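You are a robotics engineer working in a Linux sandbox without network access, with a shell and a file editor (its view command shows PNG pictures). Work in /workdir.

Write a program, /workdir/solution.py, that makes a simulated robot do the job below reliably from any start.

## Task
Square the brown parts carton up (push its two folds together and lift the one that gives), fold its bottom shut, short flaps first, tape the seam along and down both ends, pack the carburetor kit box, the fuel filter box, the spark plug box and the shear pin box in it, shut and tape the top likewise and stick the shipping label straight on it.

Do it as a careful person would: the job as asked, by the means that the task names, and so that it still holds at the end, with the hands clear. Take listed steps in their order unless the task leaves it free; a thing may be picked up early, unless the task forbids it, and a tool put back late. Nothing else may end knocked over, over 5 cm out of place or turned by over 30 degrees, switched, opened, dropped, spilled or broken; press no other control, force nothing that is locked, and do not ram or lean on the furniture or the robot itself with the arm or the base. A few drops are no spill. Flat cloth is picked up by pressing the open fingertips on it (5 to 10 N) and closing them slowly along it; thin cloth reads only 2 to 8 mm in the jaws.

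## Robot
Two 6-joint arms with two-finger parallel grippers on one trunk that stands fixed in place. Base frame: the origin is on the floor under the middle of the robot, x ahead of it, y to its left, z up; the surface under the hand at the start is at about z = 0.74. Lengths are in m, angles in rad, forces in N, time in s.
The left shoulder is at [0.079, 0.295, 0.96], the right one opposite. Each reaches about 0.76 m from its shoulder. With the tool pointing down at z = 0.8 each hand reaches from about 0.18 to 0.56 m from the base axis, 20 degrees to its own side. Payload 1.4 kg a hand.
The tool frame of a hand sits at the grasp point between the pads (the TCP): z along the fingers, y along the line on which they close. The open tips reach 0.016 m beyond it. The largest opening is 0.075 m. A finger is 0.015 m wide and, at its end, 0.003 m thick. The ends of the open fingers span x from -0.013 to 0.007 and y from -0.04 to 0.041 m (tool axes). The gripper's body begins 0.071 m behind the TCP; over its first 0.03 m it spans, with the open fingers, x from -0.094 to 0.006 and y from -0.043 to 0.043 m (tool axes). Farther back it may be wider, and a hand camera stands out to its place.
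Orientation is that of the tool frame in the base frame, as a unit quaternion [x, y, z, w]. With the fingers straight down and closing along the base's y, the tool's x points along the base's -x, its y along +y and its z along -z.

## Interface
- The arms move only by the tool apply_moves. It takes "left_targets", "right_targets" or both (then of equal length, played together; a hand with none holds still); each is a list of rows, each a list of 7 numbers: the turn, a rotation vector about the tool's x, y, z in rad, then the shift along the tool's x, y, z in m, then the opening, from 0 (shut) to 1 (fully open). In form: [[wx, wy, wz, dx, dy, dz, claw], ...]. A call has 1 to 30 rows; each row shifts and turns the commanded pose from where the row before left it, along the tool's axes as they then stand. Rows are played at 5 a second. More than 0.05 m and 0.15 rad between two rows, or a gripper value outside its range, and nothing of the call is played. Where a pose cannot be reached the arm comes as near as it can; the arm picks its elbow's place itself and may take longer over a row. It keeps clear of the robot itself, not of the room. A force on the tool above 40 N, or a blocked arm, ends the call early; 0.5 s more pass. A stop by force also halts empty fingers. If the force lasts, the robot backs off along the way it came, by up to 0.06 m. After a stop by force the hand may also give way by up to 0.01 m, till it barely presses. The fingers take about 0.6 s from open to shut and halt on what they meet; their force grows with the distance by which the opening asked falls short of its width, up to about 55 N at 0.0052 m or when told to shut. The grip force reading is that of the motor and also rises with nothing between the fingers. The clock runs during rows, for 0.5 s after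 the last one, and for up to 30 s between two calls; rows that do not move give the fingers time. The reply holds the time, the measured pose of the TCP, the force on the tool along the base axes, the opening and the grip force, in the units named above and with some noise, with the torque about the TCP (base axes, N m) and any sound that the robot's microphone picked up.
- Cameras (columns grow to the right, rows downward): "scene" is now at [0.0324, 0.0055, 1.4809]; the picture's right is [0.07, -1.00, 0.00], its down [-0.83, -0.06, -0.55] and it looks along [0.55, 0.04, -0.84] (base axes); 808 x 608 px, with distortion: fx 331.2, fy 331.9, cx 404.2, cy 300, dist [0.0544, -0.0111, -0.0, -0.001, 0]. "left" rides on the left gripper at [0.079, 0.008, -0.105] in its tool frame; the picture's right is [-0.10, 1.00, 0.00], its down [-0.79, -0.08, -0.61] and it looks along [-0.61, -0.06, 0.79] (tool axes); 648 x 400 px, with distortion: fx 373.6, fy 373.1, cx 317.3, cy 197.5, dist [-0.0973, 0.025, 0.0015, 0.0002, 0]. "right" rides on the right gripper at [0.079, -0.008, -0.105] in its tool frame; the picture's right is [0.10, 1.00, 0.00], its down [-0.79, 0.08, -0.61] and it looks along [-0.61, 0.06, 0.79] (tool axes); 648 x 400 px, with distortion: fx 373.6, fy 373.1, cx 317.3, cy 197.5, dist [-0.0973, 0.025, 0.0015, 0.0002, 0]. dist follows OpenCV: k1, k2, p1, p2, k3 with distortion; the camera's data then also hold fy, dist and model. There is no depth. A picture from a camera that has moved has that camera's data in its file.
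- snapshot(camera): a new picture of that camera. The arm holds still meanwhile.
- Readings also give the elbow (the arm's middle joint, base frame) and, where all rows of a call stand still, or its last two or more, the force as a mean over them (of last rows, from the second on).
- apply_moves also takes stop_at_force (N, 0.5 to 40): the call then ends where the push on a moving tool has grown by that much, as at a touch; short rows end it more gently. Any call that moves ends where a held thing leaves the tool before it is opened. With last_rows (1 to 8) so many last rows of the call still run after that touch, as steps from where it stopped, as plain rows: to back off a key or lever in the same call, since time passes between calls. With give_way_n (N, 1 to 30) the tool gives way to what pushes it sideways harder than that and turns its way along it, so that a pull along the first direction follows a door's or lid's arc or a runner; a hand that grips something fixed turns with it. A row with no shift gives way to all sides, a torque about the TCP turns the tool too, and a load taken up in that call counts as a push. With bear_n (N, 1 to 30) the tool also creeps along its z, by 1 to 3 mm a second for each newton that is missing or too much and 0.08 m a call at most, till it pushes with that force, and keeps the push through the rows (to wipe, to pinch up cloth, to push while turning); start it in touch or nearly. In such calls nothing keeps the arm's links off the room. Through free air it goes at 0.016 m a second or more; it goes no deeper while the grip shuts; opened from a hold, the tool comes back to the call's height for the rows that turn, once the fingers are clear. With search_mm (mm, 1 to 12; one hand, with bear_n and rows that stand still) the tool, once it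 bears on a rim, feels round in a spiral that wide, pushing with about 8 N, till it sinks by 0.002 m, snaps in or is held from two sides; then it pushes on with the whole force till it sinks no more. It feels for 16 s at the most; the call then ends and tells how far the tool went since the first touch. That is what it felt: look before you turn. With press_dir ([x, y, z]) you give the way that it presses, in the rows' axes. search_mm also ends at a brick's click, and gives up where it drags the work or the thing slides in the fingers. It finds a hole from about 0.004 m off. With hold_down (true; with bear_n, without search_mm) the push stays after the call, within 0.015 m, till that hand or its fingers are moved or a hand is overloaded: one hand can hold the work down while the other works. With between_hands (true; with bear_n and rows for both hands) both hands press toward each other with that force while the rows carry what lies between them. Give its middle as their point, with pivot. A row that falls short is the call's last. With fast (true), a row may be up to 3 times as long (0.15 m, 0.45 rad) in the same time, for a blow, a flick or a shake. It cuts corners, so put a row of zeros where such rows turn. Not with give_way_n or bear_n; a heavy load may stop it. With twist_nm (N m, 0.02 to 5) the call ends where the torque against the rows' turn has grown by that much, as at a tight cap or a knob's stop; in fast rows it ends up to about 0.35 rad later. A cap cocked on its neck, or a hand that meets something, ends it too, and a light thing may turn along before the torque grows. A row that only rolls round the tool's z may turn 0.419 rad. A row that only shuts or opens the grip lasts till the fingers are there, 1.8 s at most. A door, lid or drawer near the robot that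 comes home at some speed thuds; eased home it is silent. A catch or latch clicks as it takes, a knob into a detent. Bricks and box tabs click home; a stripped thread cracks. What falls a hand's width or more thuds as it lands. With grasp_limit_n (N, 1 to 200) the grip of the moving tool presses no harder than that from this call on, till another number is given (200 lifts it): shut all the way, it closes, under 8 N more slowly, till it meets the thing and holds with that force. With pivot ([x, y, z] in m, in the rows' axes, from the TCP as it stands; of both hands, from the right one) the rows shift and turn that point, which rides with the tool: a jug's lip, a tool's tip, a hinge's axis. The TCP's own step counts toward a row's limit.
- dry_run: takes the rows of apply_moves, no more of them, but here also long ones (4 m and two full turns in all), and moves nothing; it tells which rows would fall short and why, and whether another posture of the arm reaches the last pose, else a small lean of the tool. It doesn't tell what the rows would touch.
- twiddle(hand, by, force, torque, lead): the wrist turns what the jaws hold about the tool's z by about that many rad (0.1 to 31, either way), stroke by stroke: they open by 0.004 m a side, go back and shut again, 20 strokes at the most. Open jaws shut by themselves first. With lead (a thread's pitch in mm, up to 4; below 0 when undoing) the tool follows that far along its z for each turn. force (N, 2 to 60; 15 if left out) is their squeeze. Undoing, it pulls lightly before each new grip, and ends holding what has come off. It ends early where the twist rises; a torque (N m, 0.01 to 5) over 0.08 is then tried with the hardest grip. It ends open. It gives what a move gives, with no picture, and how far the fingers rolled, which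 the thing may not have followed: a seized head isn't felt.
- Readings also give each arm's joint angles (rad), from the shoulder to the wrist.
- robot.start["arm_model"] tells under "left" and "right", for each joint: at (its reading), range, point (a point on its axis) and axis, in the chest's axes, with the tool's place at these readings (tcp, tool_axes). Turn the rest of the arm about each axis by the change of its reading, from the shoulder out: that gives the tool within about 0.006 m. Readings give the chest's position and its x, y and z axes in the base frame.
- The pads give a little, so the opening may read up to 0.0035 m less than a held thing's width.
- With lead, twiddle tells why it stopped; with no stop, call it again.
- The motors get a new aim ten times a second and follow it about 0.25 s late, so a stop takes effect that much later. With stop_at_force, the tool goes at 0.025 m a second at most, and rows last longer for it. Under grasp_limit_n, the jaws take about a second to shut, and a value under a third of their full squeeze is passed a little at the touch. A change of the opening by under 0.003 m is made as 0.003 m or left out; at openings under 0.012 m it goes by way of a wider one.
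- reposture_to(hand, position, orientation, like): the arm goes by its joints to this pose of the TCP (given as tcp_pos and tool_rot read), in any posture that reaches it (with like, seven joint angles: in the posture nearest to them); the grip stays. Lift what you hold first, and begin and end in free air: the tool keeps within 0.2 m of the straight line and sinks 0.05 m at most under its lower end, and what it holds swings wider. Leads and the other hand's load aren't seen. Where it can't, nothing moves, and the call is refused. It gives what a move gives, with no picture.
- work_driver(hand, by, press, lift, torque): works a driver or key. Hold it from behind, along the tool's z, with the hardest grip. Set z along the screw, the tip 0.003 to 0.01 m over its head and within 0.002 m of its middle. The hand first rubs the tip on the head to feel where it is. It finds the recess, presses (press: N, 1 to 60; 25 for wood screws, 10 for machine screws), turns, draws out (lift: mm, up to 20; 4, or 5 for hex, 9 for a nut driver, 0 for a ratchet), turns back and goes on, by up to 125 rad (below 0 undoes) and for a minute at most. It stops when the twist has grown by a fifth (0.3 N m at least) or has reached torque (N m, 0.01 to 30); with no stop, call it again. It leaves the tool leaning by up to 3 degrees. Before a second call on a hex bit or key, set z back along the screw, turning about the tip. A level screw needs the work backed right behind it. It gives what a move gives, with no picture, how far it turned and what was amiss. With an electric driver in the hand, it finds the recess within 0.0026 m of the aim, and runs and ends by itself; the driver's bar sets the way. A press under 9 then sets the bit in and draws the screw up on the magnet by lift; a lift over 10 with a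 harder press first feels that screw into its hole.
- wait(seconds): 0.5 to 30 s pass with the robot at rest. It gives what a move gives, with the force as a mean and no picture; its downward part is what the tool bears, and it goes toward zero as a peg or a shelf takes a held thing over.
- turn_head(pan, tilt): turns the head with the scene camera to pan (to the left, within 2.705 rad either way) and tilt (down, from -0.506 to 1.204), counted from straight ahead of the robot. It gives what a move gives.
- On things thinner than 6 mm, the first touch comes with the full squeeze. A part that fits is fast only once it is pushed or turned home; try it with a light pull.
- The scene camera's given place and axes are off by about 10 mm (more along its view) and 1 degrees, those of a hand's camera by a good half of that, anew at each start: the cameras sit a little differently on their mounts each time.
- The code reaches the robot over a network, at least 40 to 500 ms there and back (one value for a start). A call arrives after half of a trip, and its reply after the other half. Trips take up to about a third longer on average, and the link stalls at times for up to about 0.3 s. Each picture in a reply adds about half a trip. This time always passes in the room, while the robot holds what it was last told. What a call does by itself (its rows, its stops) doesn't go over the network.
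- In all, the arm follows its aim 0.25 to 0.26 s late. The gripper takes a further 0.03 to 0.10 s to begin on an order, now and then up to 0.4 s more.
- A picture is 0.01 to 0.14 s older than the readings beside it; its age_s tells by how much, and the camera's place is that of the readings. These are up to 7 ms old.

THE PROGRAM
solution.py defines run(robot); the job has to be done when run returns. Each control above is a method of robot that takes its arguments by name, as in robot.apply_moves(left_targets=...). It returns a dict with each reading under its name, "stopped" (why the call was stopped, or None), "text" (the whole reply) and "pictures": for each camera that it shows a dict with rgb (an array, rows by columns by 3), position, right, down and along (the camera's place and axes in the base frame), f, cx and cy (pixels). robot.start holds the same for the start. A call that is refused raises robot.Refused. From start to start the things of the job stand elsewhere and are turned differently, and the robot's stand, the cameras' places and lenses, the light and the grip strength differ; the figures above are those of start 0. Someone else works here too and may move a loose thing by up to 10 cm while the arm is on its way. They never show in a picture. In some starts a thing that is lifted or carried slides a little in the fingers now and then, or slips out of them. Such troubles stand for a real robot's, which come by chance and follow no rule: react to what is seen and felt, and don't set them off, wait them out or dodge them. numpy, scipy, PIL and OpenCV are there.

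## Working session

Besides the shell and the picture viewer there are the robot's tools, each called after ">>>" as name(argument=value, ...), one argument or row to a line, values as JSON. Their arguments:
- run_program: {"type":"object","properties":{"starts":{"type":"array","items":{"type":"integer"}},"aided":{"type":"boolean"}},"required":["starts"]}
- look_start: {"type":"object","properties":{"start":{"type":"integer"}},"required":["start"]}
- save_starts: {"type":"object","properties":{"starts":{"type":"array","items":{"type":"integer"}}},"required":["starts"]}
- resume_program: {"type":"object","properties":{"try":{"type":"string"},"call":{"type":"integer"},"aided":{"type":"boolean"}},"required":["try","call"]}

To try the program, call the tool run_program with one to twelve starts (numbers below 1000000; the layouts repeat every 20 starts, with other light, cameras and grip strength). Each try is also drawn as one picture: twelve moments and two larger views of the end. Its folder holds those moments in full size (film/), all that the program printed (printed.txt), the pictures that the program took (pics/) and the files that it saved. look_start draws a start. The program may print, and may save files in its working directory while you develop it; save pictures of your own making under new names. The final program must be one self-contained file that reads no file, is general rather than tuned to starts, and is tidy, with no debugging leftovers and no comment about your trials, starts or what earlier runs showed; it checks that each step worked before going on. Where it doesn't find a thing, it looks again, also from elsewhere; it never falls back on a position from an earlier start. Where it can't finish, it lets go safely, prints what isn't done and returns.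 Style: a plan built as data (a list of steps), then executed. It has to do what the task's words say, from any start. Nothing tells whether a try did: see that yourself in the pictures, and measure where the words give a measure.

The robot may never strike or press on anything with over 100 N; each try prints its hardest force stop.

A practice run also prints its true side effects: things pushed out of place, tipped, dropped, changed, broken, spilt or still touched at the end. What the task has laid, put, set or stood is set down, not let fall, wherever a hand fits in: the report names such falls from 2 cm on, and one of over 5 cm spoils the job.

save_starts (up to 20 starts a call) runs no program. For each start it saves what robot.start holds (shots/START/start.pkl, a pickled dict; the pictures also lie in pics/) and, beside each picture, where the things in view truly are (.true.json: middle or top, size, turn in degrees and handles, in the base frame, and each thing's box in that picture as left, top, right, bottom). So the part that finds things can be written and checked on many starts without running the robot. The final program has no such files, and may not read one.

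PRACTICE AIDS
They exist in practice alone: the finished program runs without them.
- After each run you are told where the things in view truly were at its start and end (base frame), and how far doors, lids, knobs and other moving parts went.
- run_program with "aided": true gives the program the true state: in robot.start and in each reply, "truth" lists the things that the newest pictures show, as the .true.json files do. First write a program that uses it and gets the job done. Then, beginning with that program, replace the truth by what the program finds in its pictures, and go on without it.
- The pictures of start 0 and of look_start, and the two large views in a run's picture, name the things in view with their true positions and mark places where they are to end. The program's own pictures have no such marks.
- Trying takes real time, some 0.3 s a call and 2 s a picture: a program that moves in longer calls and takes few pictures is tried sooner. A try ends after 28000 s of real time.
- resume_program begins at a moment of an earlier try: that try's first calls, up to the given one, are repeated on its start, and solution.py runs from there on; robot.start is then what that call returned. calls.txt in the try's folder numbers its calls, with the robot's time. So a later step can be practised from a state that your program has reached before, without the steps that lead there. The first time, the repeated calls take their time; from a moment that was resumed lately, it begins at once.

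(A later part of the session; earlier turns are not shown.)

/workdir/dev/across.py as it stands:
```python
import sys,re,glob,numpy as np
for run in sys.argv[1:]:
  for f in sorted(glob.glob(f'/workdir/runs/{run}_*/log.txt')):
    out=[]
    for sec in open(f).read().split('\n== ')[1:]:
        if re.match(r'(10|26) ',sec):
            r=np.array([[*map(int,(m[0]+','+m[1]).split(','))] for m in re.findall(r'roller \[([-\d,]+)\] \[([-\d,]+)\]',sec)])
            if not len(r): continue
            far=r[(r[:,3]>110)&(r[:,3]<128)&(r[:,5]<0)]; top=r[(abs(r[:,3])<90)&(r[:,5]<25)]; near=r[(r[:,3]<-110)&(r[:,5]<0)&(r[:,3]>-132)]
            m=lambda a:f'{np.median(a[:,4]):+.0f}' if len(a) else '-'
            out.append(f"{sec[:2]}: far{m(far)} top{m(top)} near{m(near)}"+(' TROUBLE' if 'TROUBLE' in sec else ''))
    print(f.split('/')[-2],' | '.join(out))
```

>>> run_program(
  starts=[103,106,110,92,88,112,113,114,115,116,117,118],
  aided=true,
)

```text
start 103: the program ran to its end; ended at 1761 s after 861 calls; force stops 0; side effects: none; picture: runs/115_start103/film.png
truly, at the start (base frame, m): brown parts carton middle [0.38, 0.039, 0.742], turned -104.0 degrees; carburetor kit box middle [0.379, 0.309, 0.757], turned 57.0 degrees; brown parts carton inside top [0.335, 0.051, 0.818], turned -104.0 degrees; fuel filter box middle [0.516, 0.23, 0.761], turned -168.0 degrees; spark plug box middle [0.216, 0.236, 0.753], turned -124.0 degrees; shear pin box middle [0.267, 0.447, 0.755], turned 1.0 degrees; shipping label middle [0.514, -0.214, 0.815], turned -105.0 degrees; red tape gun middle [0.352, -0.396, 0.769], turned -5.0 degrees; brown parts carton left bottom flap middle [0.303, 0.09, 0.748], turned to 0.0 degrees (shut 90.0, open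 0.0); brown parts carton right wall middle [0.336, -0.136, 0.744], turned to 2.0 degrees (shut 90.0, open 0.0); brown parts carton right top flap middle [0.42, -0.157, 0.744], turned to -0.0 degrees (shut 90.0, open 0.0); brown parts carton front bottom flap middle [0.292, 0.062, 0.742], turned to 0.0 degrees (shut 90.0, open 0.0); brown parts carton left wall middle [0.388, 0.068, 0.748], turned to 2.0 degrees (shut 90.0, open 0.0); label feeder middle [0.539, -0.221, 0.777], turned -105.0 degrees; brown parts carton right bottom flap middle [0.251, -0.114, 0.744], turned to -0.0 degrees (shut 90.0, open 0.0); brown parts carton back wall middle [0.343, -0.106, 0.751], turned to 178.0 degrees (shut 90.0, open 0.0)
truly, at the end (base frame, m): brown parts carton middle [0.429, 0.173, 0.795], turned 10.0 degrees; carburetor kit box middle [0.395, 0.122, 0.764], turned 13.0 degrees; fuel filter box middle [0.405, 0.057, 0.768], turned -167.0 degrees; spark plug box middle [0.501, 0.072, 0.76], turned -172.0 degrees; shear pin box middle [0.487, 0.139, 0.762], turned 10.0 degrees; red tape gun middle [0.355, -0.391, 0.769], turned -5.0 degrees
truly, parts that move: brown parts carton left bottom flap turns from 90 (shut) to 0 (open) degrees: 0 at the start, 0 to 152.3 on the way, 89.8 at the end; brown parts carton right wall turns from 90 (shut) to 0 (open) degrees: 2 at the start, 2 to 100.2 on the way, 87.5 at the end; brown parts carton right top flap turns from 90 (shut) to 0 (open) degrees: -0 at the start, -0 to 148.6 on the way, 89.9 at the end; brown parts carton front bottom flap turns from 90 (shut) to 0 (open) degrees: 0 at the start, 0 to 90.3 on the way, 90 at the end; brown parts carton left wall turns from 90 (shut) to 0 (open) degrees: 2 at the start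, 2 to 135 on the way, 87.5 at the end; brown parts carton right bottom flap turns from 90 (shut) to 0 (open) degrees: -0 at the start, -0 to 147 on the way, 89.7 at the end; brown parts carton back wall turns from 90 (shut) to 0 (open) degrees: 178 at the start, 45 to 178 on the way, 92.5 at the end; brown parts carton back top flap turns from 90 (shut) to 0 (open) degrees: 0 at the start, -0.4 to 90.3 on the way, 90.2 at the end

start 106: the program ran to its end; ended at 1616 s after 978 calls; force stops 0; side effects: none; picture: runs/115_start106/film.png
truly, at the start (base frame, m): carburetor kit box middle [0.629, 0.15, 0.757], turned 6.0 degrees; brown parts carton inside top [0.249, -0.147, 0.818], turned -104.0 degrees; fuel filter box middle [0.513, 0.075, 0.761], turned -151.0 degrees; spark plug box middle [0.345, 0.072, 0.753], turned -134.0 degrees; shear pin box middle [0.519, 0.231, 0.755], turned -135.0 degrees; shipping label middle [0.223, -0.471, 0.815], turned -147.0 degrees; brown parts carton back wall middle [0.259, -0.304, 0.751], turned to 178.0 degrees (shut 90.0, open 0.0); brown parts carton back top flap middle [0.348, -0.326, 0.751], turned to 0.0 degrees (shut 90.0, open 0.0); brown parts carton front top flap middle [0.384, -0.181, 0.742], turned to 0.0 degrees (shut 90.0, open 0.0); brown parts carton left wall middle [0.302, -0.129, 0.748], turned to 2.0 degrees (shut 90.0, open 0.0); brown parts carton left top flap middle [0.387, -0.151, 0.748], turned to 0.0 degrees (shut 90.0, open 0.0); brown parts carton back bottom flap middle [0.17, -0.282, 0.751], turned to 0.0 degrees (shut 90.0, open 0.0); brown parts carton front bottom flap middle [0.207, -0.137, 0.742], turned to 0.0 degrees (shut 90.0, open 0.0); brown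 parts carton left bottom flap middle [0.218, -0.108, 0.748], turned to 0.0 degrees (shut 90.0, open 0.0); label feeder middle [0.238, -0.493, 0.777], turned -147.0 degrees; carton leaflet middle [0.614, -0.409, 0.873], turned -137.0 degrees
truly, at the end (base frame, m): brown parts carton middle [0.43, 0.096, 0.795], turned 10.0 degrees; carburetor kit box middle [0.388, 0.038, 0.764], turned 10.0 degrees; fuel filter box middle [0.401, -0.026, 0.768], turned -169.0 degrees; spark plug box middle [0.498, -0.01, 0.76], turned -171.0 degrees; shear pin box middle [0.488, 0.056, 0.762], turned -171.0 degrees; carton leaflet middle [0.614, -0.409, 0.873], turned -137.0 degrees
truly, parts that move: brown parts carton back wall turns from 90 (shut) to 0 (open) degrees: 178 at the start, 45 to 178 on the way, 92 at the end; brown parts carton back top flap turns from 90 (shut) to 0 (open) degrees: 0 at the start, -1.4 to 90.3 on the way, 90.2 at the end; brown parts carton front top flap turns from 90 (shut) to 0 (open) degrees: 0 at the start, -0.9 to 90.3 on the way, 90.3 at the end; brown parts carton left wall turns from 90 (shut) to 0 (open) degrees: 2 at the start, 2 to 135 on the way, 88 at the end; brown parts carton left top flap turns from 90 (shut) to 0 (open) degrees: 0 at the start, -78.4 to 135.3 on the way, 90 at the end; brown parts carton back bottom flap turns from 90 (shut) to 0 (open) degrees: 0 at the start, -83 to 90.3 on the way, 90 at the end; brown parts carton front bottom flap turns from 90 (shut) to 0 (open) degrees: 0 at the start, 0 to 90.4 on the way, 90 at the end; brown parts carton left bottom flap turns from 90 (shut) to 0 (open) degrees: 0 at the start, 0 to 151.4 on the way, 89.7 at the end

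start 110: the program ran to its end; ended at 1483 s after 863 calls; force stops 1, the hardest at 40 N; side effects: none; picture: runs/115_start110/film.png
truly, at the start (base frame, m): brown parts carton middle [0.272, -0.085, 0.742], turned -78.0 degrees; carburetor kit box middle [0.481, 0.024, 0.757], turned 22.0 degrees; brown parts carton inside top [0.226, -0.094, 0.818], turned -78.0 degrees; fuel filter box middle [0.421, 0.347, 0.761], turned 62.0 degrees; spark plug box middle [0.3, 0.142, 0.753], turned -81.0 degrees; shear pin box middle [0.273, 0.265, 0.755], turned -81.0 degrees; shipping label middle [0.565, -0.389, 0.815], turned -80.0 degrees; brown parts carton back wall middle [0.303, -0.231, 0.751], turned to 178.0 degrees (shut 90.0, open 0.0); brown parts carton left top flap middle [0.351, -0.037, 0.748], turned to 0.0 degrees (shut 90.0, open 0.0); brown parts carton back top flap middle [0.392, -0.213, 0.751], turned to 0.0 degrees (shut 90.0, open 0.0); brown parts carton left wall middle [0.266, -0.055, 0.748], turned to 2.0 degrees (shut 90.0, open 0.0); brown parts carton back bottom flap middle [0.213, -0.25, 0.751], turned to 0.0 degrees (shut 90.0, open 0.0); brown parts carton front top flap middle [0.361, -0.066, 0.742], turned to 0.0 degrees (shut 90.0, open 0.0); brown parts carton front bottom flap middle [0.183, -0.104, 0.742], turned to 0.0 degrees (shut 90.0, open 0.0); brown parts carton left bottom flap middle [0.18, -0.073, 0.748], turned to 0.0 degrees (shut 90.0, open 0.0); red tape gun middle [0.328, -0.419, 0.769], turned -6.0 degrees
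truly, at the end (base frame, m): brown parts carton middle [0.433, 0.116, 0.795], turned 11.0 degrees; carburetor kit box middle [0.404, 0.065, 0.764], turned 11.0 degrees; fuel filter box middle [0.414, -0.005, 0.768], turned 11.0 degrees; spark plug box middle [0.509, 0.017, 0.76], turned 12.0 degrees; shear pin box middle [0.495, 0.083, 0.762], turned 13.0 degrees; shipping label middle [0.448, 0.075, 0.85], turned -79.0 degrees; red tape gun middle [0.335, -0.417, 0.769], turned -6.0 degrees; label feeder middle [0.591, -0.384, 0.777], turned -80.0 degrees
truly, parts that move: brown parts carton back wall turns from 90 (shut) to 0 (open) degrees: 178 at the start, 45 to 178 on the way, 92.4 at the end; brown parts carton left top flap turns from 90 (shut) to 0 (open) degrees: 0 at the start, -77.6 to 135.3 on the way, 89.9 at the end; brown parts carton back top flap turns from 90 (shut) to 0 (open) degrees: 0 at the start, -1.6 to 90.3 on the way, 90.2 at the end; brown parts carton left wall turns from 90 (shut) to 0 (open) degrees: 2 at the start, 2 to 135 on the way, 87.6 at the end; brown parts carton back bottom flap turns from 90 (shut) to 0 (open) degrees: 0 at the start, -76.6 to 90.4 on the way, 90 at the end; brown parts carton front top flap turns from 90 (shut) to 0 (open) degrees: 0 at the start, 0 to 90.3 on the way, 90.2 at the end; brown parts carton front bottom flap turns from 90 (shut) to 0 (open) degrees: 0 at the start, -2.6 to 90.4 on the way, 90 at the end; brown parts carton left bottom flap turns from 90 (shut) to 0 (open) degrees: 0 at the start, -0.1 to 152.6 on the way, 89.9 at the end

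start 92: the program ran to its end; ended at 1530 s after 879 calls; force stops 0; side effects: none; picture: runs/115_start92/film.png
truly, at the start (base frame, m): brown parts carton middle [0.422, 0.019, 0.742], turned -82.0 degrees; carburetor kit box middle [0.422, 0.247, 0.757], turned -101.0 degrees; brown parts carton inside top [0.375, 0.012, 0.818], turned -82.0 degrees; fuel filter box middle [0.404, 0.355, 0.761], turned 0.0 degrees; spark plug box middle [0.221, 0.347, 0.753], turned -162.0 degrees; shear pin box middle [0.278, 0.185, 0.755], turned 44.0 degrees; shipping label middle [0.392, -0.353, 0.815], turned -91.0 degrees; brown parts carton front bottom flap middle [0.331, 0.006, 0.742], turned to 0.0 degrees (shut 90.0, open 0.0); brown parts carton left bottom flap middle [0.331, 0.036, 0.748], turned to 0.0 degrees (shut 90.0, open 0.0); brown parts carton back bottom flap middle [0.352, -0.142, 0.751], turned to 0.0 degrees (shut 90.0, open 0.0); brown parts carton left wall middle [0.418, 0.049, 0.748], turned to 2.0 degrees (shut 90.0, open 0.0); brown parts carton back wall middle [0.443, -0.13, 0.751], turned to 178.0 degrees (shut 90.0, open 0.0); brown parts carton left top flap middle [0.504, 0.061, 0.748], turned to 0.0 degrees (shut 90.0, open 0.0); brown parts carton front top flap middle [0.512, 0.031, 0.742], turned to 0.0 degrees (shut 90.0, open 0.0); brown parts carton back top flap middle [0.533, -0.117, 0.751], turned to 0.0 degrees (shut 90.0, open 0.0); label feeder middle [0.418, -0.353, 0.777], turned -91.0 degrees
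truly, at the end (base frame, m): brown parts carton middle [0.425, 0.115, 0.795], turned 10.0 degrees; carburetor kit box middle [0.397, 0.064, 0.764], turned -168.0 degrees; fuel filter box middle [0.401, -0.003, 0.768], turned 9.0 degrees; spark plug box middle [0.494, 0.013, 0.76], turned -168.0 degrees; shear pin box middle [0.484, 0.08, 0.762], turned 11.0 degrees; shipping label middle [0.435, 0.074, 0.85], turned -78.0 degrees; red tape gun middle [0.351, -0.517, 0.769], turned 9.0 degrees; label feeder middle [0.418, -0.353, 0.777], turned -91.0 degrees
truly, parts that move: brown parts carton front bottom flap turns from 90 (shut) to 0 (open) degrees: 0 at the start, -8.7 to 90.3 on the way, 90 at the end; brown parts carton left bottom flap turns from 90 (shut) to 0 (open) degrees: 0 at the start, 0 to 151.8 on the way, 89.8 at the end; brown parts carton back bottom flap turns from 90 (shut) to 0 (open) degrees: 0 at the start, -57.6 to 90.3 on the way, 90 at the end; brown parts carton left wall turns from 90 (shut) to 0 (open) degrees: 2 at the start, 2 to 135 on the way, 87.4 at the end; brown parts carton back wall turns from 90 (shut) to 0 (open) degrees: 178 at the start, 45 to 178 on the way, 92.6 at the end; brown parts carton left top flap turns from 90 (shut) to 0 (open) degrees: 0 at the start, -77.5 to 135.3 on the way, 89.9 at the end; brown parts carton front top flap turns from 90 (shut) to 0 (open) degrees: 0 at the start, -1.1 to 90.3 on the way, 90.2 at the end; brown parts carton back top flap turns from 90 (shut) to 0 (open) degrees: 0 at the start, -1.3 to 90.3 on the way, 90.2 at the end

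start 88: the program ran to its end; ended at 1250 s after 810 calls; force stops 0; side effects: none; picture: runs/115_start88/film.png
truly, at the start (base frame, m): brown parts carton middle [0.43, 0.015, 0.742], turned -90.0 degrees; carburetor kit box middle [0.516, 0.378, 0.757], turned -5.0 degrees; brown parts carton inside top [0.383, 0.015, 0.818], turned -90.0 degrees; fuel filter box middle [0.53, 0.284, 0.761], turned -42.0 degrees; spark plug box middle [0.313, 0.286, 0.753], turned 172.0 degrees; shear pin box middle [0.327, 0.404, 0.755], turned -26.0 degrees; shipping label middle [0.6, -0.305, 0.815], turned -90.0 degrees; brown parts carton back bottom flap middle [0.339, -0.135, 0.751], turned to 0.0 degrees (shut 90.0, open 0.0); brown parts carton front bottom flap middle [0.339, 0.015, 0.742], turned to 0.0 degrees (shut 90.0, open 0.0); brown parts carton left bottom flap middle [0.343, 0.045, 0.748], turned to 0.0 degrees (shut 90.0, open 0.0); brown parts carton back wall middle [0.43, -0.135, 0.751], turned to 178.0 degrees (shut 90.0, open 0.0); brown parts carton left wall middle [0.43, 0.045, 0.748], turned to 2.0 degrees (shut 90.0, open 0.0); brown parts carton back top flap middle [0.521, -0.135, 0.751], turned to 0.0 degrees (shut 90.0, open 0.0); brown parts carton front top flap middle [0.521, 0.015, 0.742], turned to 0.0 degrees (shut 90.0, open 0.0); brown parts carton left top flap middle [0.517, 0.045, 0.748], turned to 0.0 degrees (shut 90.0, open 0.0)
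truly, at the end (base frame, m): brown parts carton middle [0.436, 0.105, 0.795], turned 11.0 degrees; carburetor kit box middle [0.4, 0.055, 0.764], turned 13.0 degrees; fuel filter box middle [0.418, -0.015, 0.768], turned 11.0 degrees; spark plug box middle [0.507, 0.007, 0.76], turned -167.0 degrees; shear pin box middle [0.496, 0.071, 0.762], turned 13.0 degrees; red tape gun middle [0.434, -0.436, 0.769], turned 5.0 degrees
truly, parts that move: brown parts carton back bottom flap turns from 90 (shut) to 0 (open) degrees: 0 at the start, -77.6 to 90.3 on the way, 90 at the end; brown parts carton front bottom flap turns from 90 (shut) to 0 (open) degrees: 0 at the start, -1.4 to 90.3 on the way, 90 at the end; brown parts carton left bottom flap turns from 90 (shut) to 0 (open) degrees: 0 at the start, 0 to 151.4 on the way, 89.9 at the end; brown parts carton back wall turns from 90 (shut) to 0 (open) degrees: 178 at the start, 45 to 178 on the way, 92.5 at the end; brown parts carton left wall turns from 90 (shut) to 0 (open) degrees: 2 at the start, 2 to 135 on the way, 87.5 at the end; brown parts carton back top flap turns from 90 (shut) to 0 (open) degrees: 0 at the start, -1.8 to 90.3 on the way, 90.2 at the end; brown parts carton front top flap turns from 90 (shut) to 0 (open) degrees: 0 at the start, -0.1 to 90.3 on the way, 90.2 at the end; brown parts carton left top flap turns from 90 (shut) to 0 (open) degrees: 0 at the start, -67.1 to 135.3 on the way, 89.9 at the end

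start 112: the program ran to its end; ended at 1350 s after 843 calls; force stops 1, the hardest at 56 N; side effects: none; picture: runs/115_start112/film.png
truly, at the start (base frame, m): brown parts carton middle [0.422, 0.019, 0.742], turned -82.0 degrees; carburetor kit box middle [0.422, 0.247, 0.757], turned -101.0 degrees; brown parts carton inside top [0.375, 0.012, 0.818], turned -82.0 degrees; fuel filter box middle [0.404, 0.355, 0.761], turned 0.0 degrees; spark plug box middle [0.221, 0.347, 0.753], turned -162.0 degrees; shear pin box middle [0.278, 0.185, 0.755], turned 44.0 degrees; shipping label middle [0.392, -0.353, 0.815], turned -91.0 degrees; red tape gun middle [0.346, -0.522, 0.769], turned 6.0 degrees; label feeder middle [0.418, -0.353, 0.777], turned -91.0 degrees; brown parts carton left bottom flap middle [0.331, 0.036, 0.748], turned to 0.0 degrees (shut 90.0, open 0.0); brown parts carton left wall middle [0.418, 0.049, 0.748], turned to 2.0 degrees (shut 90.0, open 0.0); brown parts carton right bottom flap middle [0.36, -0.172, 0.744], turned to -0.0 degrees (shut 90.0, open 0.0); brown parts carton front bottom flap middle [0.331, 0.006, 0.742], turned to 0.0 degrees (shut 90.0, open 0.0); brown parts carton left top flap middle [0.504, 0.061, 0.748], turned to 0.0 degrees (shut 90.0, open 0.0); brown parts carton back bottom flap middle [0.352, -0.142, 0.751], turned to 0.0 degrees (shut 90.0, open 0.0); brown parts carton right wall middle [0.447, -0.16, 0.744], turned to 2.0 degrees (shut 90.0, open 0.0)
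truly, at the end (base frame, m): brown parts carton middle [0.431, 0.114, 0.795], turned 9.0 degrees; carburetor kit box middle [0.399, 0.067, 0.764], turned -170.0 degrees; fuel filter box middle [0.404, -0.006, 0.768], turned 7.0 degrees; spark plug box middle [0.496, 0.014, 0.76], turned -169.0 degrees; shear pin box middle [0.489, 0.079, 0.762], turned 10.0 degrees; shipping label middle [0.441, 0.074, 0.85], turned -79.0 degrees; red tape gun middle [0.339, -0.519, 0.769], turned 8.0 degrees; label feeder middle [0.419, -0.353, 0.777], turned -91.0 degrees
truly, parts that move: brown parts carton left bottom flap turns from 90 (shut) to 0 (open) degrees: 0 at the start, 0 to 150.6 on the way, 89.8 at the end; brown parts carton left wall turns from 90 (shut) to 0 (open) degrees: 2 at the start, 2 to 135 on the way, 87.7 at the end; brown parts carton right bottom flap turns from 90 (shut) to 0 (open) degrees: -0 at the start, -0 to 148.4 on the way, 89.7 at the end; brown parts carton front bottom flap turns from 90 (shut) to 0 (open) degrees: 0 at the start, 0 to 90.3 on the way, 90 at the end; brown parts carton left top flap turns from 90 (shut) to 0 (open) degrees: 0 at the start, -62.6 to 135.3 on the way, 89.9 at the end; brown parts carton back bottom flap turns from 90 (shut) to 0 (open) degrees: 0 at the start, -84.8 to 90.3 on the way, 90 at the end; brown parts carton right wall turns from 90 (shut) to 0 (open) degrees: 2 at the start, 2 to 135 on the way, 87.7 at the end; brown parts carton back wall turns from 90 (shut) to 0 (open) degrees: 178 at the start, 45 to 178 on the way, 92.3 at the end

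start 113: the program ran to its end; ended at 1322 s after 791 calls; force stops 0; side effects: none; picture: runs/115_start113/film.png
truly, at the start (base frame, m): brown parts carton middle [0.38, 0.065, 0.742], turned -90.0 degrees; carburetor kit box middle [0.384, 0.374, 0.757], turned -177.0 degrees; brown parts carton inside top [0.333, 0.065, 0.818], turned -90.0 degrees; fuel filter box middle [0.339, 0.259, 0.761], turned -61.0 degrees; spark plug box middle [0.286, 0.465, 0.753], turned 158.0 degrees; shear pin box middle [0.547, 0.32, 0.755], turned -17.0 degrees; shipping label middle [0.55, -0.255, 0.815], turned -90.0 degrees; brown parts carton back bottom flap middle [0.289, -0.085, 0.751], turned to 0.0 degrees (shut 90.0, open 0.0); brown parts carton front bottom flap middle [0.289, 0.065, 0.742], turned to 0.0 degrees (shut 90.0, open 0.0); brown parts carton back wall middle [0.38, -0.085, 0.751], turned to 178.0 degrees (shut 90.0, open 0.0); brown parts carton left bottom flap middle [0.293, 0.095, 0.748], turned to 0.0 degrees (shut 90.0, open 0.0); brown parts carton left wall middle [0.38, 0.095, 0.748], turned to 2.0 degrees (shut 90.0, open 0.0); brown parts carton back top flap middle [0.471, -0.085, 0.751], turned to 0.0 degrees (shut 90.0, open 0.0); brown parts carton front top flap middle [0.471, 0.065, 0.742], turned to 0.0 degrees (shut 90.0, open 0.0); brown parts carton left top flap middle [0.467, 0.095, 0.748], turned to 0.0 degrees (shut 90.0, open 0.0); label feeder middle [0.576, -0.255, 0.777], turned -90.0 degrees
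truly, at the end (base frame, m): brown parts carton middle [0.431, 0.12, 0.795], turned 8.0 degrees; carburetor kit box middle [0.392, 0.075, 0.764], turned -171.0 degrees; fuel filter box middle [0.4, 0.004, 0.768], turned 5.0 degrees; spark plug box middle [0.494, 0.02, 0.76], turned -172.0 degrees; shear pin box middle [0.488, 0.086, 0.762], turned 8.0 degrees; red tape gun middle [0.382, -0.389, 0.769], turned 3.0 degrees
truly, parts that move: brown parts carton back bottom flap turns from 90 (shut) to 0 (open) degrees: 0 at the start, -81.7 to 90.3 on the way, 90 at the end; brown parts carton front bottom flap turns from 90 (shut) to 0 (open) degrees: 0 at the start, -3.5 to 90.3 on the way, 90 at the end; brown parts carton back wall turns from 90 (shut) to 0 (open) degrees: 178 at the start, 45 to 178 on the way, 92.5 at the end; brown parts carton left bottom flap turns from 90 (shut) to 0 (open) degrees: 0 at the start, 0 to 151.8 on the way, 89.8 at the end; brown parts carton left wall turns from 90 (shut) to 0 (open) degrees: 2 at the start, 2 to 135 on the way, 87.5 at the end; brown parts carton back top flap turns from 90 (shut) to 0 (open) degrees: 0 at the start, -1.2 to 90.3 on the way, 90.2 at the end; brown parts carton front top flap turns from 90 (shut) to 0 (open) degrees: 0 at the start, 0 to 90.3 on the way, 90.2 at the end; brown parts carton left top flap turns from 90 (shut) to 0 (open) degrees: 0 at the start, -64.3 to 135.3 on the way, 89.9 at the end

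start 114: the program ran to its end; ended at 1607 s after 851 calls; force stops 0; side effects: none; picture: runs/115_start114/film.png
truly, at the start (base frame, m): brown parts carton middle [0.248, 0.019, 0.742], turned -87.0 degrees; carburetor kit box middle [0.417, 0.276, 0.757], turned -2.0 degrees; brown parts carton inside top [0.201, 0.016, 0.818], turned -87.0 degrees; fuel filter box middle [0.386, 0.189, 0.761], turned 143.0 degrees; spark plug box middle [0.242, 0.265, 0.753], turned -20.0 degrees; shear pin box middle [0.244, 0.393, 0.755], turned -167.0 degrees; shipping label middle [0.518, -0.277, 0.815], turned -79.0 degrees; brown parts carton back wall middle [0.257, -0.131, 0.751], turned to 178.0 degrees (shut 90.0, open 0.0); brown parts carton back top flap middle [0.348, -0.125, 0.751], turned to 0.0 degrees (shut 90.0, open 0.0); brown parts carton left wall middle [0.246, 0.049, 0.748], turned to 2.0 degrees (shut 90.0, open 0.0); brown parts carton front top flap middle [0.339, 0.024, 0.742], turned to 0.0 degrees (shut 90.0, open 0.0); brown parts carton back bottom flap middle [0.166, -0.136, 0.751], turned to 0.0 degrees (shut 90.0, open 0.0); brown parts carton left top flap middle [0.333, 0.054, 0.748], turned to 0.0 degrees (shut 90.0, open 0.0); brown parts carton left bottom flap middle [0.159, 0.044, 0.748], turned to 0.0 degrees (shut 90.0, open 0.0); label feeder middle [0.543, -0.272, 0.777], turned -79.0 degrees; carton leaflet middle [0.656, 0.142, 0.873], turned -93.0 degrees
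truly, at the end (base frame, m): brown parts carton middle [0.43, 0.115, 0.795], turned 9.0 degrees; carburetor kit box middle [0.4, 0.066, 0.764], turned 11.0 degrees; fuel filter box middle [0.408, -0.003, 0.768], turned -170.0 degrees; spark plug box middle [0.5, 0.014, 0.76], turned 10.0 degrees; shear pin box middle [0.488, 0.08, 0.762], turned -169.0 degrees; red tape gun middle [0.335, -0.441, 0.769], turned 3.0 degrees
truly, parts that move: brown parts carton back wall turns from 90 (shut) to 0 (open) degrees: 178 at the start, 45 to 178 on the way, 92.6 at the end; brown parts carton back top flap turns from 90 (shut) to 0 (open) degrees: 0 at the start, -0.7 to 90.3 on the way, 90.2 at the end; brown parts carton left wall turns from 90 (shut) to 0 (open) degrees: 2 at the start, 2 to 135 on the way, 87.4 at the end; brown parts carton front top flap turns from 90 (shut) to 0 (open) degrees: 0 at the start, 0 to 90.3 on the way, 90.2 at the end; brown parts carton back bottom flap turns from 90 (shut) to 0 (open) degrees: 0 at the start, -82 to 90.3 on the way, 90 at the end; brown parts carton left top flap turns from 90 (shut) to 0 (open) degrees: 0 at the start, -65.5 to 135.3 on the way, 89.9 at the end; brown parts carton left bottom flap turns from 90 (shut) to 0 (open) degrees: 0 at the start, 0 to 150.8 on the way, 89.8 at the end; brown parts carton front bottom flap turns from 90 (shut) to 0 (open) degrees: 0 at the start, -0.1 to 90.3 on the way, 90 at the end

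start 115: the program ran to its end; ended at 1425 s after 856 calls; force stops 0; side effects: none; picture: runs/115_start115/film.png
truly, at the start (base frame, m): brown parts carton middle [0.458, 0.03, 0.742], turned -116.0 degrees; carburetor kit box middle [0.443, 0.468, 0.757], turned -20.0 degrees; brown parts carton inside top [0.416, 0.051, 0.818], turned -116.0 degrees; fuel filter box middle [0.617, 0.147, 0.761], turned 27.0 degrees; spark plug box middle [0.519, 0.317, 0.753], turned 148.0 degrees; shear pin box middle [0.373, 0.285, 0.755], turned 50.0 degrees; brown parts carton back bottom flap middle [0.31, -0.063, 0.751], turned to 0.0 degrees (shut 90.0, open 0.0); brown parts carton back wall middle [0.391, -0.104, 0.751], turned to 178.0 degrees (shut 90.0, open 0.0); brown parts carton front bottom flap middle [0.377, 0.071, 0.742], turned to 0.0 degrees (shut 90.0, open 0.0); brown parts carton left bottom flap middle [0.393, 0.096, 0.748], turned to 0.0 degrees (shut 90.0, open 0.0); brown parts carton back top flap middle [0.473, -0.145, 0.751], turned to 0.0 degrees (shut 90.0, open 0.0); brown parts carton left wall middle [0.472, 0.057, 0.748], turned to 2.0 degrees (shut 90.0, open 0.0); brown parts carton front top flap middle [0.54, -0.011, 0.742], turned to 0.0 degrees (shut 90.0, open 0.0); brown parts carton left top flap middle [0.55, 0.018, 0.748], turned to 0.0 degrees (shut 90.0, open 0.0); label feeder middle [0.624, -0.238, 0.777], turned -91.0 degrees
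truly, at the end (base frame, m): brown parts carton middle [0.417, 0.134, 0.795], turned 11.0 degrees; carburetor kit box middle [0.384, 0.081, 0.764], turned 14.0 degrees; fuel filter box middle [0.392, 0.014, 0.768], turned 14.0 degrees; spark plug box middle [0.494, 0.032, 0.76], turned -172.0 degrees; shear pin box middle [0.482, 0.099, 0.762], turned 10.0 degrees; red tape gun middle [0.43, -0.423, 0.769], turned -19.0 degrees
truly, parts that move: brown parts carton back bottom flap turns from 90 (shut) to 0 (open) degrees: 0 at the start, -45.3 to 90.3 on the way, 90 at the end; brown parts carton back wall turns from 90 (shut) to 0 (open) degrees: 178 at the start, 45 to 178 on the way, 92.4 at the end; brown parts carton front bottom flap turns from 90 (shut) to 0 (open) degrees: 0 at the start, 0 to 90.3 on the way, 90 at the end; brown parts carton left bottom flap turns from 90 (shut) to 0 (open) degrees: 0 at the start, 0 to 148.4 on the way, 89.7 at the end; brown parts carton back top flap turns from 90 (shut) to 0 (open) degrees: 0 at the start, -1.8 to 90.3 on the way, 90.2 at the end; brown parts carton left wall turns from 90 (shut) to 0 (open) degrees: 2 at the start, 2 to 135 on the way, 87.6 at the end; brown parts carton front top flap turns from 90 (shut) to 0 (open) degrees: 0 at the start, -0.9 to 90.3 on the way, 90.3 at the end; brown parts carton left top flap turns from 90 (shut) to 0 (open) degrees: 0 at the start, -77.7 to 135.4 on the way, 90 at the end

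start 116: the program ran to its end; ended at 1620 s after 838 calls; force stops 0; side effects: none; picture: runs/115_start116/film.png
truly, at the start (base frame, m): brown parts carton middle [0.33, 0.015, 0.742], turned -90.0 degrees; carburetor kit box middle [0.411, 0.402, 0.757], turned -75.0 degrees; brown parts carton inside top [0.283, 0.015, 0.818], turned -90.0 degrees; fuel filter box middle [0.4, 0.277, 0.761], turned -153.0 degrees; spark plug box middle [0.368, 0.169, 0.753], turned 2.0 degrees; shear pin box middle [0.245, 0.395, 0.755], turned 153.0 degrees; shipping label middle [0.5, -0.305, 0.815], turned -90.0 degrees; brown parts carton back bottom flap middle [0.239, -0.135, 0.751], turned to 0.0 degrees (shut 90.0, open 0.0); brown parts carton back wall middle [0.33, -0.135, 0.751], turned to 178.0 degrees (shut 90.0, open 0.0); brown parts carton front bottom flap middle [0.239, 0.015, 0.742], turned to 0.0 degrees (shut 90.0, open 0.0); brown parts carton left bottom flap middle [0.243, 0.045, 0.748], turned to 0.0 degrees (shut 90.0, open 0.0); brown parts carton left wall middle [0.33, 0.045, 0.748], turned to 2.0 degrees (shut 90.0, open 0.0); brown parts carton back top flap middle [0.421, -0.135, 0.751], turned to 0.0 degrees (shut 90.0, open 0.0); brown parts carton front top flap middle [0.421, 0.015, 0.742], turned to 0.0 degrees (shut 90.0, open 0.0); brown parts carton left top flap middle [0.417, 0.045, 0.748], turned to 0.0 degrees (shut 90.0, open 0.0); label feeder middle [0.526, -0.305, 0.777], turned -90.0 degrees
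truly, at the end (base frame, m): brown parts carton middle [0.425, 0.119, 0.795], turned 10.0 degrees; carburetor kit box middle [0.39, 0.068, 0.764], turned 11.0 degrees; fuel filter box middle [0.408, 0.001, 0.768], turned -170.0 degrees; spark plug box middle [0.498, 0.019, 0.76], turned 9.0 degrees; shear pin box middle [0.484, 0.086, 0.762], turned -170.0 degrees; shipping label middle [0.436, 0.076, 0.85], turned -79.0 degrees; red tape gun middle [0.336, -0.438, 0.769], turned 4.0 degrees; label feeder middle [0.526, -0.305, 0.777], turned -90.0 degrees
truly, parts that move: brown parts carton back bottom flap turns from 90 (shut) to 0 (open) degrees: 0 at the start, -71.8 to 90.3 on the way, 90 at the end; brown parts carton back wall turns from 90 (shut) to 0 (open) degrees: 178 at the start, 45 to 178 on the way, 92.5 at the end; brown parts carton front bottom flap turns from 90 (shut) to 0 (open) degrees: 0 at the start, 0 to 90.3 on the way, 90 at the end; brown parts carton left bottom flap turns from 90 (shut) to 0 (open) degrees: 0 at the start, 0 to 148.9 on the way, 89.8 at the end; brown parts carton left wall turns from 90 (shut) to 0 (open) degrees: 2 at the start, 2 to 135 on the way, 87.5 at the end; brown parts carton back top flap turns from 90 (shut) to 0 (open) degrees: 0 at the start, -2.6 to 90.3 on the way, 90.2 at the end; brown parts carton front top flap turns from 90 (shut) to 0 (open) degrees: 0 at the start, -0.2 to 90.3 on the way, 90.3 at the end; brown parts carton left top flap turns from 90 (shut) to 0 (open) degrees: 0 at the start, -73.1 to 135.4 on the way, 90 at the end

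start 117: the program ran to its end; ended at 1712 s after 846 calls; force stops 0; side effects: none; picture: runs/115_start117/film.png
truly, at the start (base frame, m): brown parts carton middle [0.295, 0.029, 0.742], turned -66.0 degrees; carburetor kit box middle [0.51, 0.436, 0.757], turned -66.0 degrees; brown parts carton inside top [0.252, 0.01, 0.818], turned -66.0 degrees; fuel filter box middle [0.42, 0.282, 0.761], turned 158.0 degrees; spark plug box middle [0.259, 0.451, 0.753], turned -143.0 degrees; shear pin box middle [0.262, 0.249, 0.755], turned 65.0 degrees; shipping label middle [0.501, -0.236, 0.815], turned -96.0 degrees; brown parts carton front bottom flap middle [0.212, -0.009, 0.742], turned to 0.0 degrees (shut 90.0, open 0.0); brown parts carton left bottom flap middle [0.203, 0.02, 0.748], turned to 0.0 degrees (shut 90.0, open 0.0); brown parts carton left wall middle [0.282, 0.056, 0.748], turned to 2.0 degrees (shut 90.0, open 0.0); brown parts carton back bottom flap middle [0.273, -0.145, 0.751], turned to 0.0 degrees (shut 90.0, open 0.0); brown parts carton back wall middle [0.357, -0.108, 0.751], turned to 178.0 degrees (shut 90.0, open 0.0); brown parts carton left top flap middle [0.362, 0.093, 0.748], turned to 0.0 degrees (shut 90.0, open 0.0); brown parts carton front top flap middle [0.378, 0.067, 0.742], turned to 0.0 degrees (shut 90.0, open 0.0); brown parts carton back top flap middle [0.44, -0.07, 0.751], turned to 0.0 degrees (shut 90.0, open 0.0); label feeder middle [0.527, -0.238, 0.777], turned -96.0 degrees
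truly, at the end (base frame, m): brown parts carton middle [0.433, 0.153, 0.795], turned 8.0 degrees; carburetor kit box middle [0.398, 0.109, 0.764], turned 10.0 degrees; fuel filter box middle [0.402, 0.039, 0.768], turned -169.0 degrees; spark plug box middle [0.497, 0.054, 0.76], turned -172.0 degrees; shear pin box middle [0.491, 0.122, 0.762], turned 8.0 degrees; red tape gun middle [0.371, -0.431, 0.769], turned -20.0 degrees
truly, parts that move: brown parts carton front bottom flap turns from 90 (shut) to 0 (open) degrees: 0 at the start, -1.2 to 90.3 on the way, 90 at the end; brown parts carton left bottom flap turns from 90 (shut) to 0 (open) degrees: 0 at the start, 0 to 151.8 on the way, 89.8 at the end; brown parts carton left wall turns from 90 (shut) to 0 (open) degrees: 2 at the start, 2 to 135 on the way, 87.6 at the end; brown parts carton back bottom flap turns from 90 (shut) to 0 (open) degrees: 0 at the start, -69.2 to 90.4 on the way, 90 at the end; brown parts carton back wall turns from 90 (shut) to 0 (open) degrees: 178 at the start, 45 to 178 on the way, 92.4 at the end; brown parts carton left top flap turns from 90 (shut) to 0 (open) degrees: 0 at the start, -65.6 to 135.4 on the way, 89.9 at the end; brown parts carton front top flap turns from 90 (shut) to 0 (open) degrees: 0 at the start, 0 to 90.3 on the way, 90.2 at the end; brown parts carton back top flap turns from 90 (shut) to 0 (open) degrees: 0 at the start, -1.6 to 90.3 on the way, 90.2 at the end

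start 118: the program ran to its end; ended at 1286 s after 825 calls; force stops 0; side effects: none; picture: runs/115_start118/film.png
truly, at the start (base frame, m): brown parts carton middle [0.42, 0.105, 0.742], turned -67.0 degrees; carburetor kit box middle [0.447, 0.335, 0.757], turned -79.0 degrees; brown parts carton inside top [0.376, 0.086, 0.818], turned -67.0 degrees; fuel filter box middle [0.6, 0.307, 0.761], turned 14.0 degrees; spark plug box middle [0.323, 0.305, 0.753], turned -12.0 degrees; shear pin box middle [0.336, 0.403, 0.755], turned -5.0 degrees; shipping label middle [0.698, -0.182, 0.815], turned -110.0 degrees; brown parts carton front bottom flap middle [0.336, 0.069, 0.742], turned to 0.0 degrees (shut 90.0, open 0.0); brown parts carton left bottom flap middle [0.327, 0.098, 0.748], turned to 0.0 degrees (shut 90.0, open 0.0); brown parts carton back bottom flap middle [0.394, -0.069, 0.751], turned to 0.0 degrees (shut 90.0, open 0.0); brown parts carton left wall middle [0.408, 0.132, 0.748], turned to 2.0 degrees (shut 90.0, open 0.0); brown parts carton back wall middle [0.478, -0.033, 0.751], turned to 178.0 degrees (shut 90.0, open 0.0); brown parts carton left top flap middle [0.489, 0.166, 0.748], turned to 0.0 degrees (shut 90.0, open 0.0); brown parts carton front top flap middle [0.504, 0.14, 0.742], turned to 0.0 degrees (shut 90.0, open 0.0); brown parts carton back top flap middle [0.562, 0.002, 0.751], turned to 0.0 degrees (shut 90.0, open 0.0); red tape gun middle [0.437, -0.354, 0.769], turned -23.0 degrees
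truly, at the end (base frame, m): brown parts carton middle [0.433, 0.112, 0.795], turned 8.0 degrees; carburetor kit box middle [0.405, 0.067, 0.764], turned 9.0 degrees; fuel filter box middle [0.411, -0.004, 0.768], turned 7.0 degrees; spark plug box middle [0.503, 0.012, 0.76], turned 8.0 degrees; shear pin box middle [0.49, 0.078, 0.762], turned 8.0 degrees; red tape gun middle [0.431, -0.354, 0.769], turned -23.0 degrees
truly, parts that move: brown parts carton front bottom flap turns from 90 (shut) to 0 (open) degrees: 0 at the start, -0.5 to 90.3 on the way, 90 at the end; brown parts carton left bottom flap turns from 90 (shut) to 0 (open) degrees: 0 at the start, 0 to 148.3 on the way, 89.8 at the end; brown parts carton back bottom flap turns from 90 (shut) to 0 (open) degrees: 0 at the start, -84 to 90.3 on the way, 90 at the end; brown parts carton left wall turns from 90 (shut) to 0 (open) degrees: 2 at the start, 2 to 135 on the way, 87.4 at the end; brown parts carton back wall turns from 90 (shut) to 0 (open) degrees: 178 at the start, 45 to 178 on the way, 92.6 at the end; brown parts carton left top flap turns from 90 (shut) to 0 (open) degrees: 0 at the start, -71.7 to 135.3 on the way, 89.9 at the end; brown parts carton front top flap turns from 90 (shut) to 0 (open) degrees: 0 at the start, 0 to 90.3 on the way, 90.2 at the end; brown parts carton back top flap turns from 90 (shut) to 0 (open) degrees: 0 at the start, -1.5 to 90.3 on the way, 90.2 at the end
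```

```bash
cd /workdir; dev/st 115 130; python3 dev/across.py 115; grep -h "    stuck " runs/115_*/log.txt | cut -c1-120
```

```text
115_start88 #218 9 'the tape gun has turned in the fingers') @grip_gun:1904<take_gun:2141
    #711 29 '(stopped in row 10 (right hand): the held thing left the tool; the commanded pose is now the measured one)') @grip_gun:1900<return_gun:1953
    END done t 1250 real 1901
115_start92 #204 6 'the far flap is not creased') @fold_short_flaps:1761
    END done t 1529 real 2206
115_start103 END done t 1761 real 2472
115_start106 END done t 1616 real 2355
115_start110 END done t 1483 real 2145
115_start112 #460 19 'the fuel filter box is not where it was') @see_box:2346<grip_box:2365<pack:2518
    #534 20 '(stopped in row 6 (left hand): the held thing left the tool; the commanded pose is now the measured one)') @grip_box:2370<pack:2518
    END done t 1350 real 1984
115_start113 END done t 1322 real 1905
115_start114 END done t 1606 real 2321
115_start115 #71 1 'the spark plug box is not where it was') @see_box:2346<grip_box:2365<move_box:2455<clear_work_area:246
    END done t 1425 real 2044
115_start116 END done t 1620 real 2296
115_start117 END done t 1712 real 2441
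115_start118 END done t 1286 real 1931
115_start103 10: far+3 top+3 near+2 | 26: far+3 top+3 near+4
115_start106 10: far-2 top-4 near-10 | 26: far-2 top-5 near-11
115_start110 10: far+8 top+9 near+9 | 26: far+6 top+7 near+6
115_start112 10: far+3 top+4 near+6 | 26: far+4 top+3 near+3
115_start113 10: far+5 top+5 near+3 | 26: far-0 top+3 near+5
115_start114 10: far+3 top+5 near+5 | 26: far+1 top+2 near+2
115_start115 10: far+1 top+0 near-3 | 26: far+3 top+0 near-1
115_start116 10: far+3 top+2 near-1 | 26: far+7 top+3 near+0
115_start117 10: far+2 top+1 near+2 | 26: far+2 top+2 near+2
115_start118 10: far+4 top+6 near+6 | 26: far+6 top+5 near+6
115_start88 10: far+7 top+8 near+7 | 26: far+6 top+7 near+6
115_start92 10: far+4 top+4 near+6 | 26: far+3 top+3 near+6
    stuck 5m 34m 743m 96 (true [-3,34,-3] 0 0 )
    stuck 1m 30m 399m 96 (true [-3,29,-3] 1 0 )
    stuck 0m 33m -56m 95 (true [4,33,-3] 0 0 )
    stuck 2m 36m 1.1 96 (true [0,36,-3] 2 0 )
    stuck 2m 34m 411m 97 (true [0,33,-3] 0 0 )
    stuck 1m 34m 801m 97 (true [2,33,-3] 1 0 )
    stuck 5m 34m -113m 99 (true [-6,33,-3] 0 0 )
    stuck 3m 33m 159m 97 (true [0,33,-3] 1 0 )
    stuck 4m 35m 1.2 96 (true [-1,35,-3] 1 0 )
    stuck 0m 35m 11m 98 (true [2,35,-3] 0 0 )
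    stuck 1m 36m 1.1 97 (true [1,36,-3] 1 0 )
    stuck 4m 35m 1.7 96 (true [-1,35,-3] 2 0 )
```

```bash
cd /workdir; ls; ls keep | tail -20; grep -n "stopped" runs/115_start110/log.txt | head -40; echo; grep -n "stopped" runs/115_start112/log.txt | head -40
```

```text
__pycache__
build
dev
keep
pics
runs
shots
solution.py
src
start0
final_099.py
final_109.py
final_113.py
final_115.py
src_099
src_109
src_113
src_115
1260:#817 R 530,-396,837 e15,2,27 o0 stopped in row 2 (right hand): the force on the tool passed its limit at 40 N (the reading  | C[450,42,795]y10t90 bbf90 btf90 ltf90 rtf90

809:#534 L 272,321,800 e-2,0,-2 o35 stopped in row 6 (left hand): the held thing left the tool; the commanded pose is now the   | C[445,27,795]y-28t90 bbf90 fbf90 lbf90 ltf-34 lw88
810:  print: Trying to pack the spark plug box: a move ended early (stopped in row 6 (left hand): the held thing left the tool; the c
811:TROUBLE 20 Trouble('a move ended early (stopped in row 6 (left hand): the held thing left the tool; the commanded pose is now the measured one)')
1232:#797 R 363,-349,835 e3,1,23 o0 stopped in row 3 (right hand): the force on the tool passed its limit at 56 N (the reading  | C[446,39,795]y9t90 bbf90 btf90 ftf90 ltf90 lw88 rbf90 rtf90
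```

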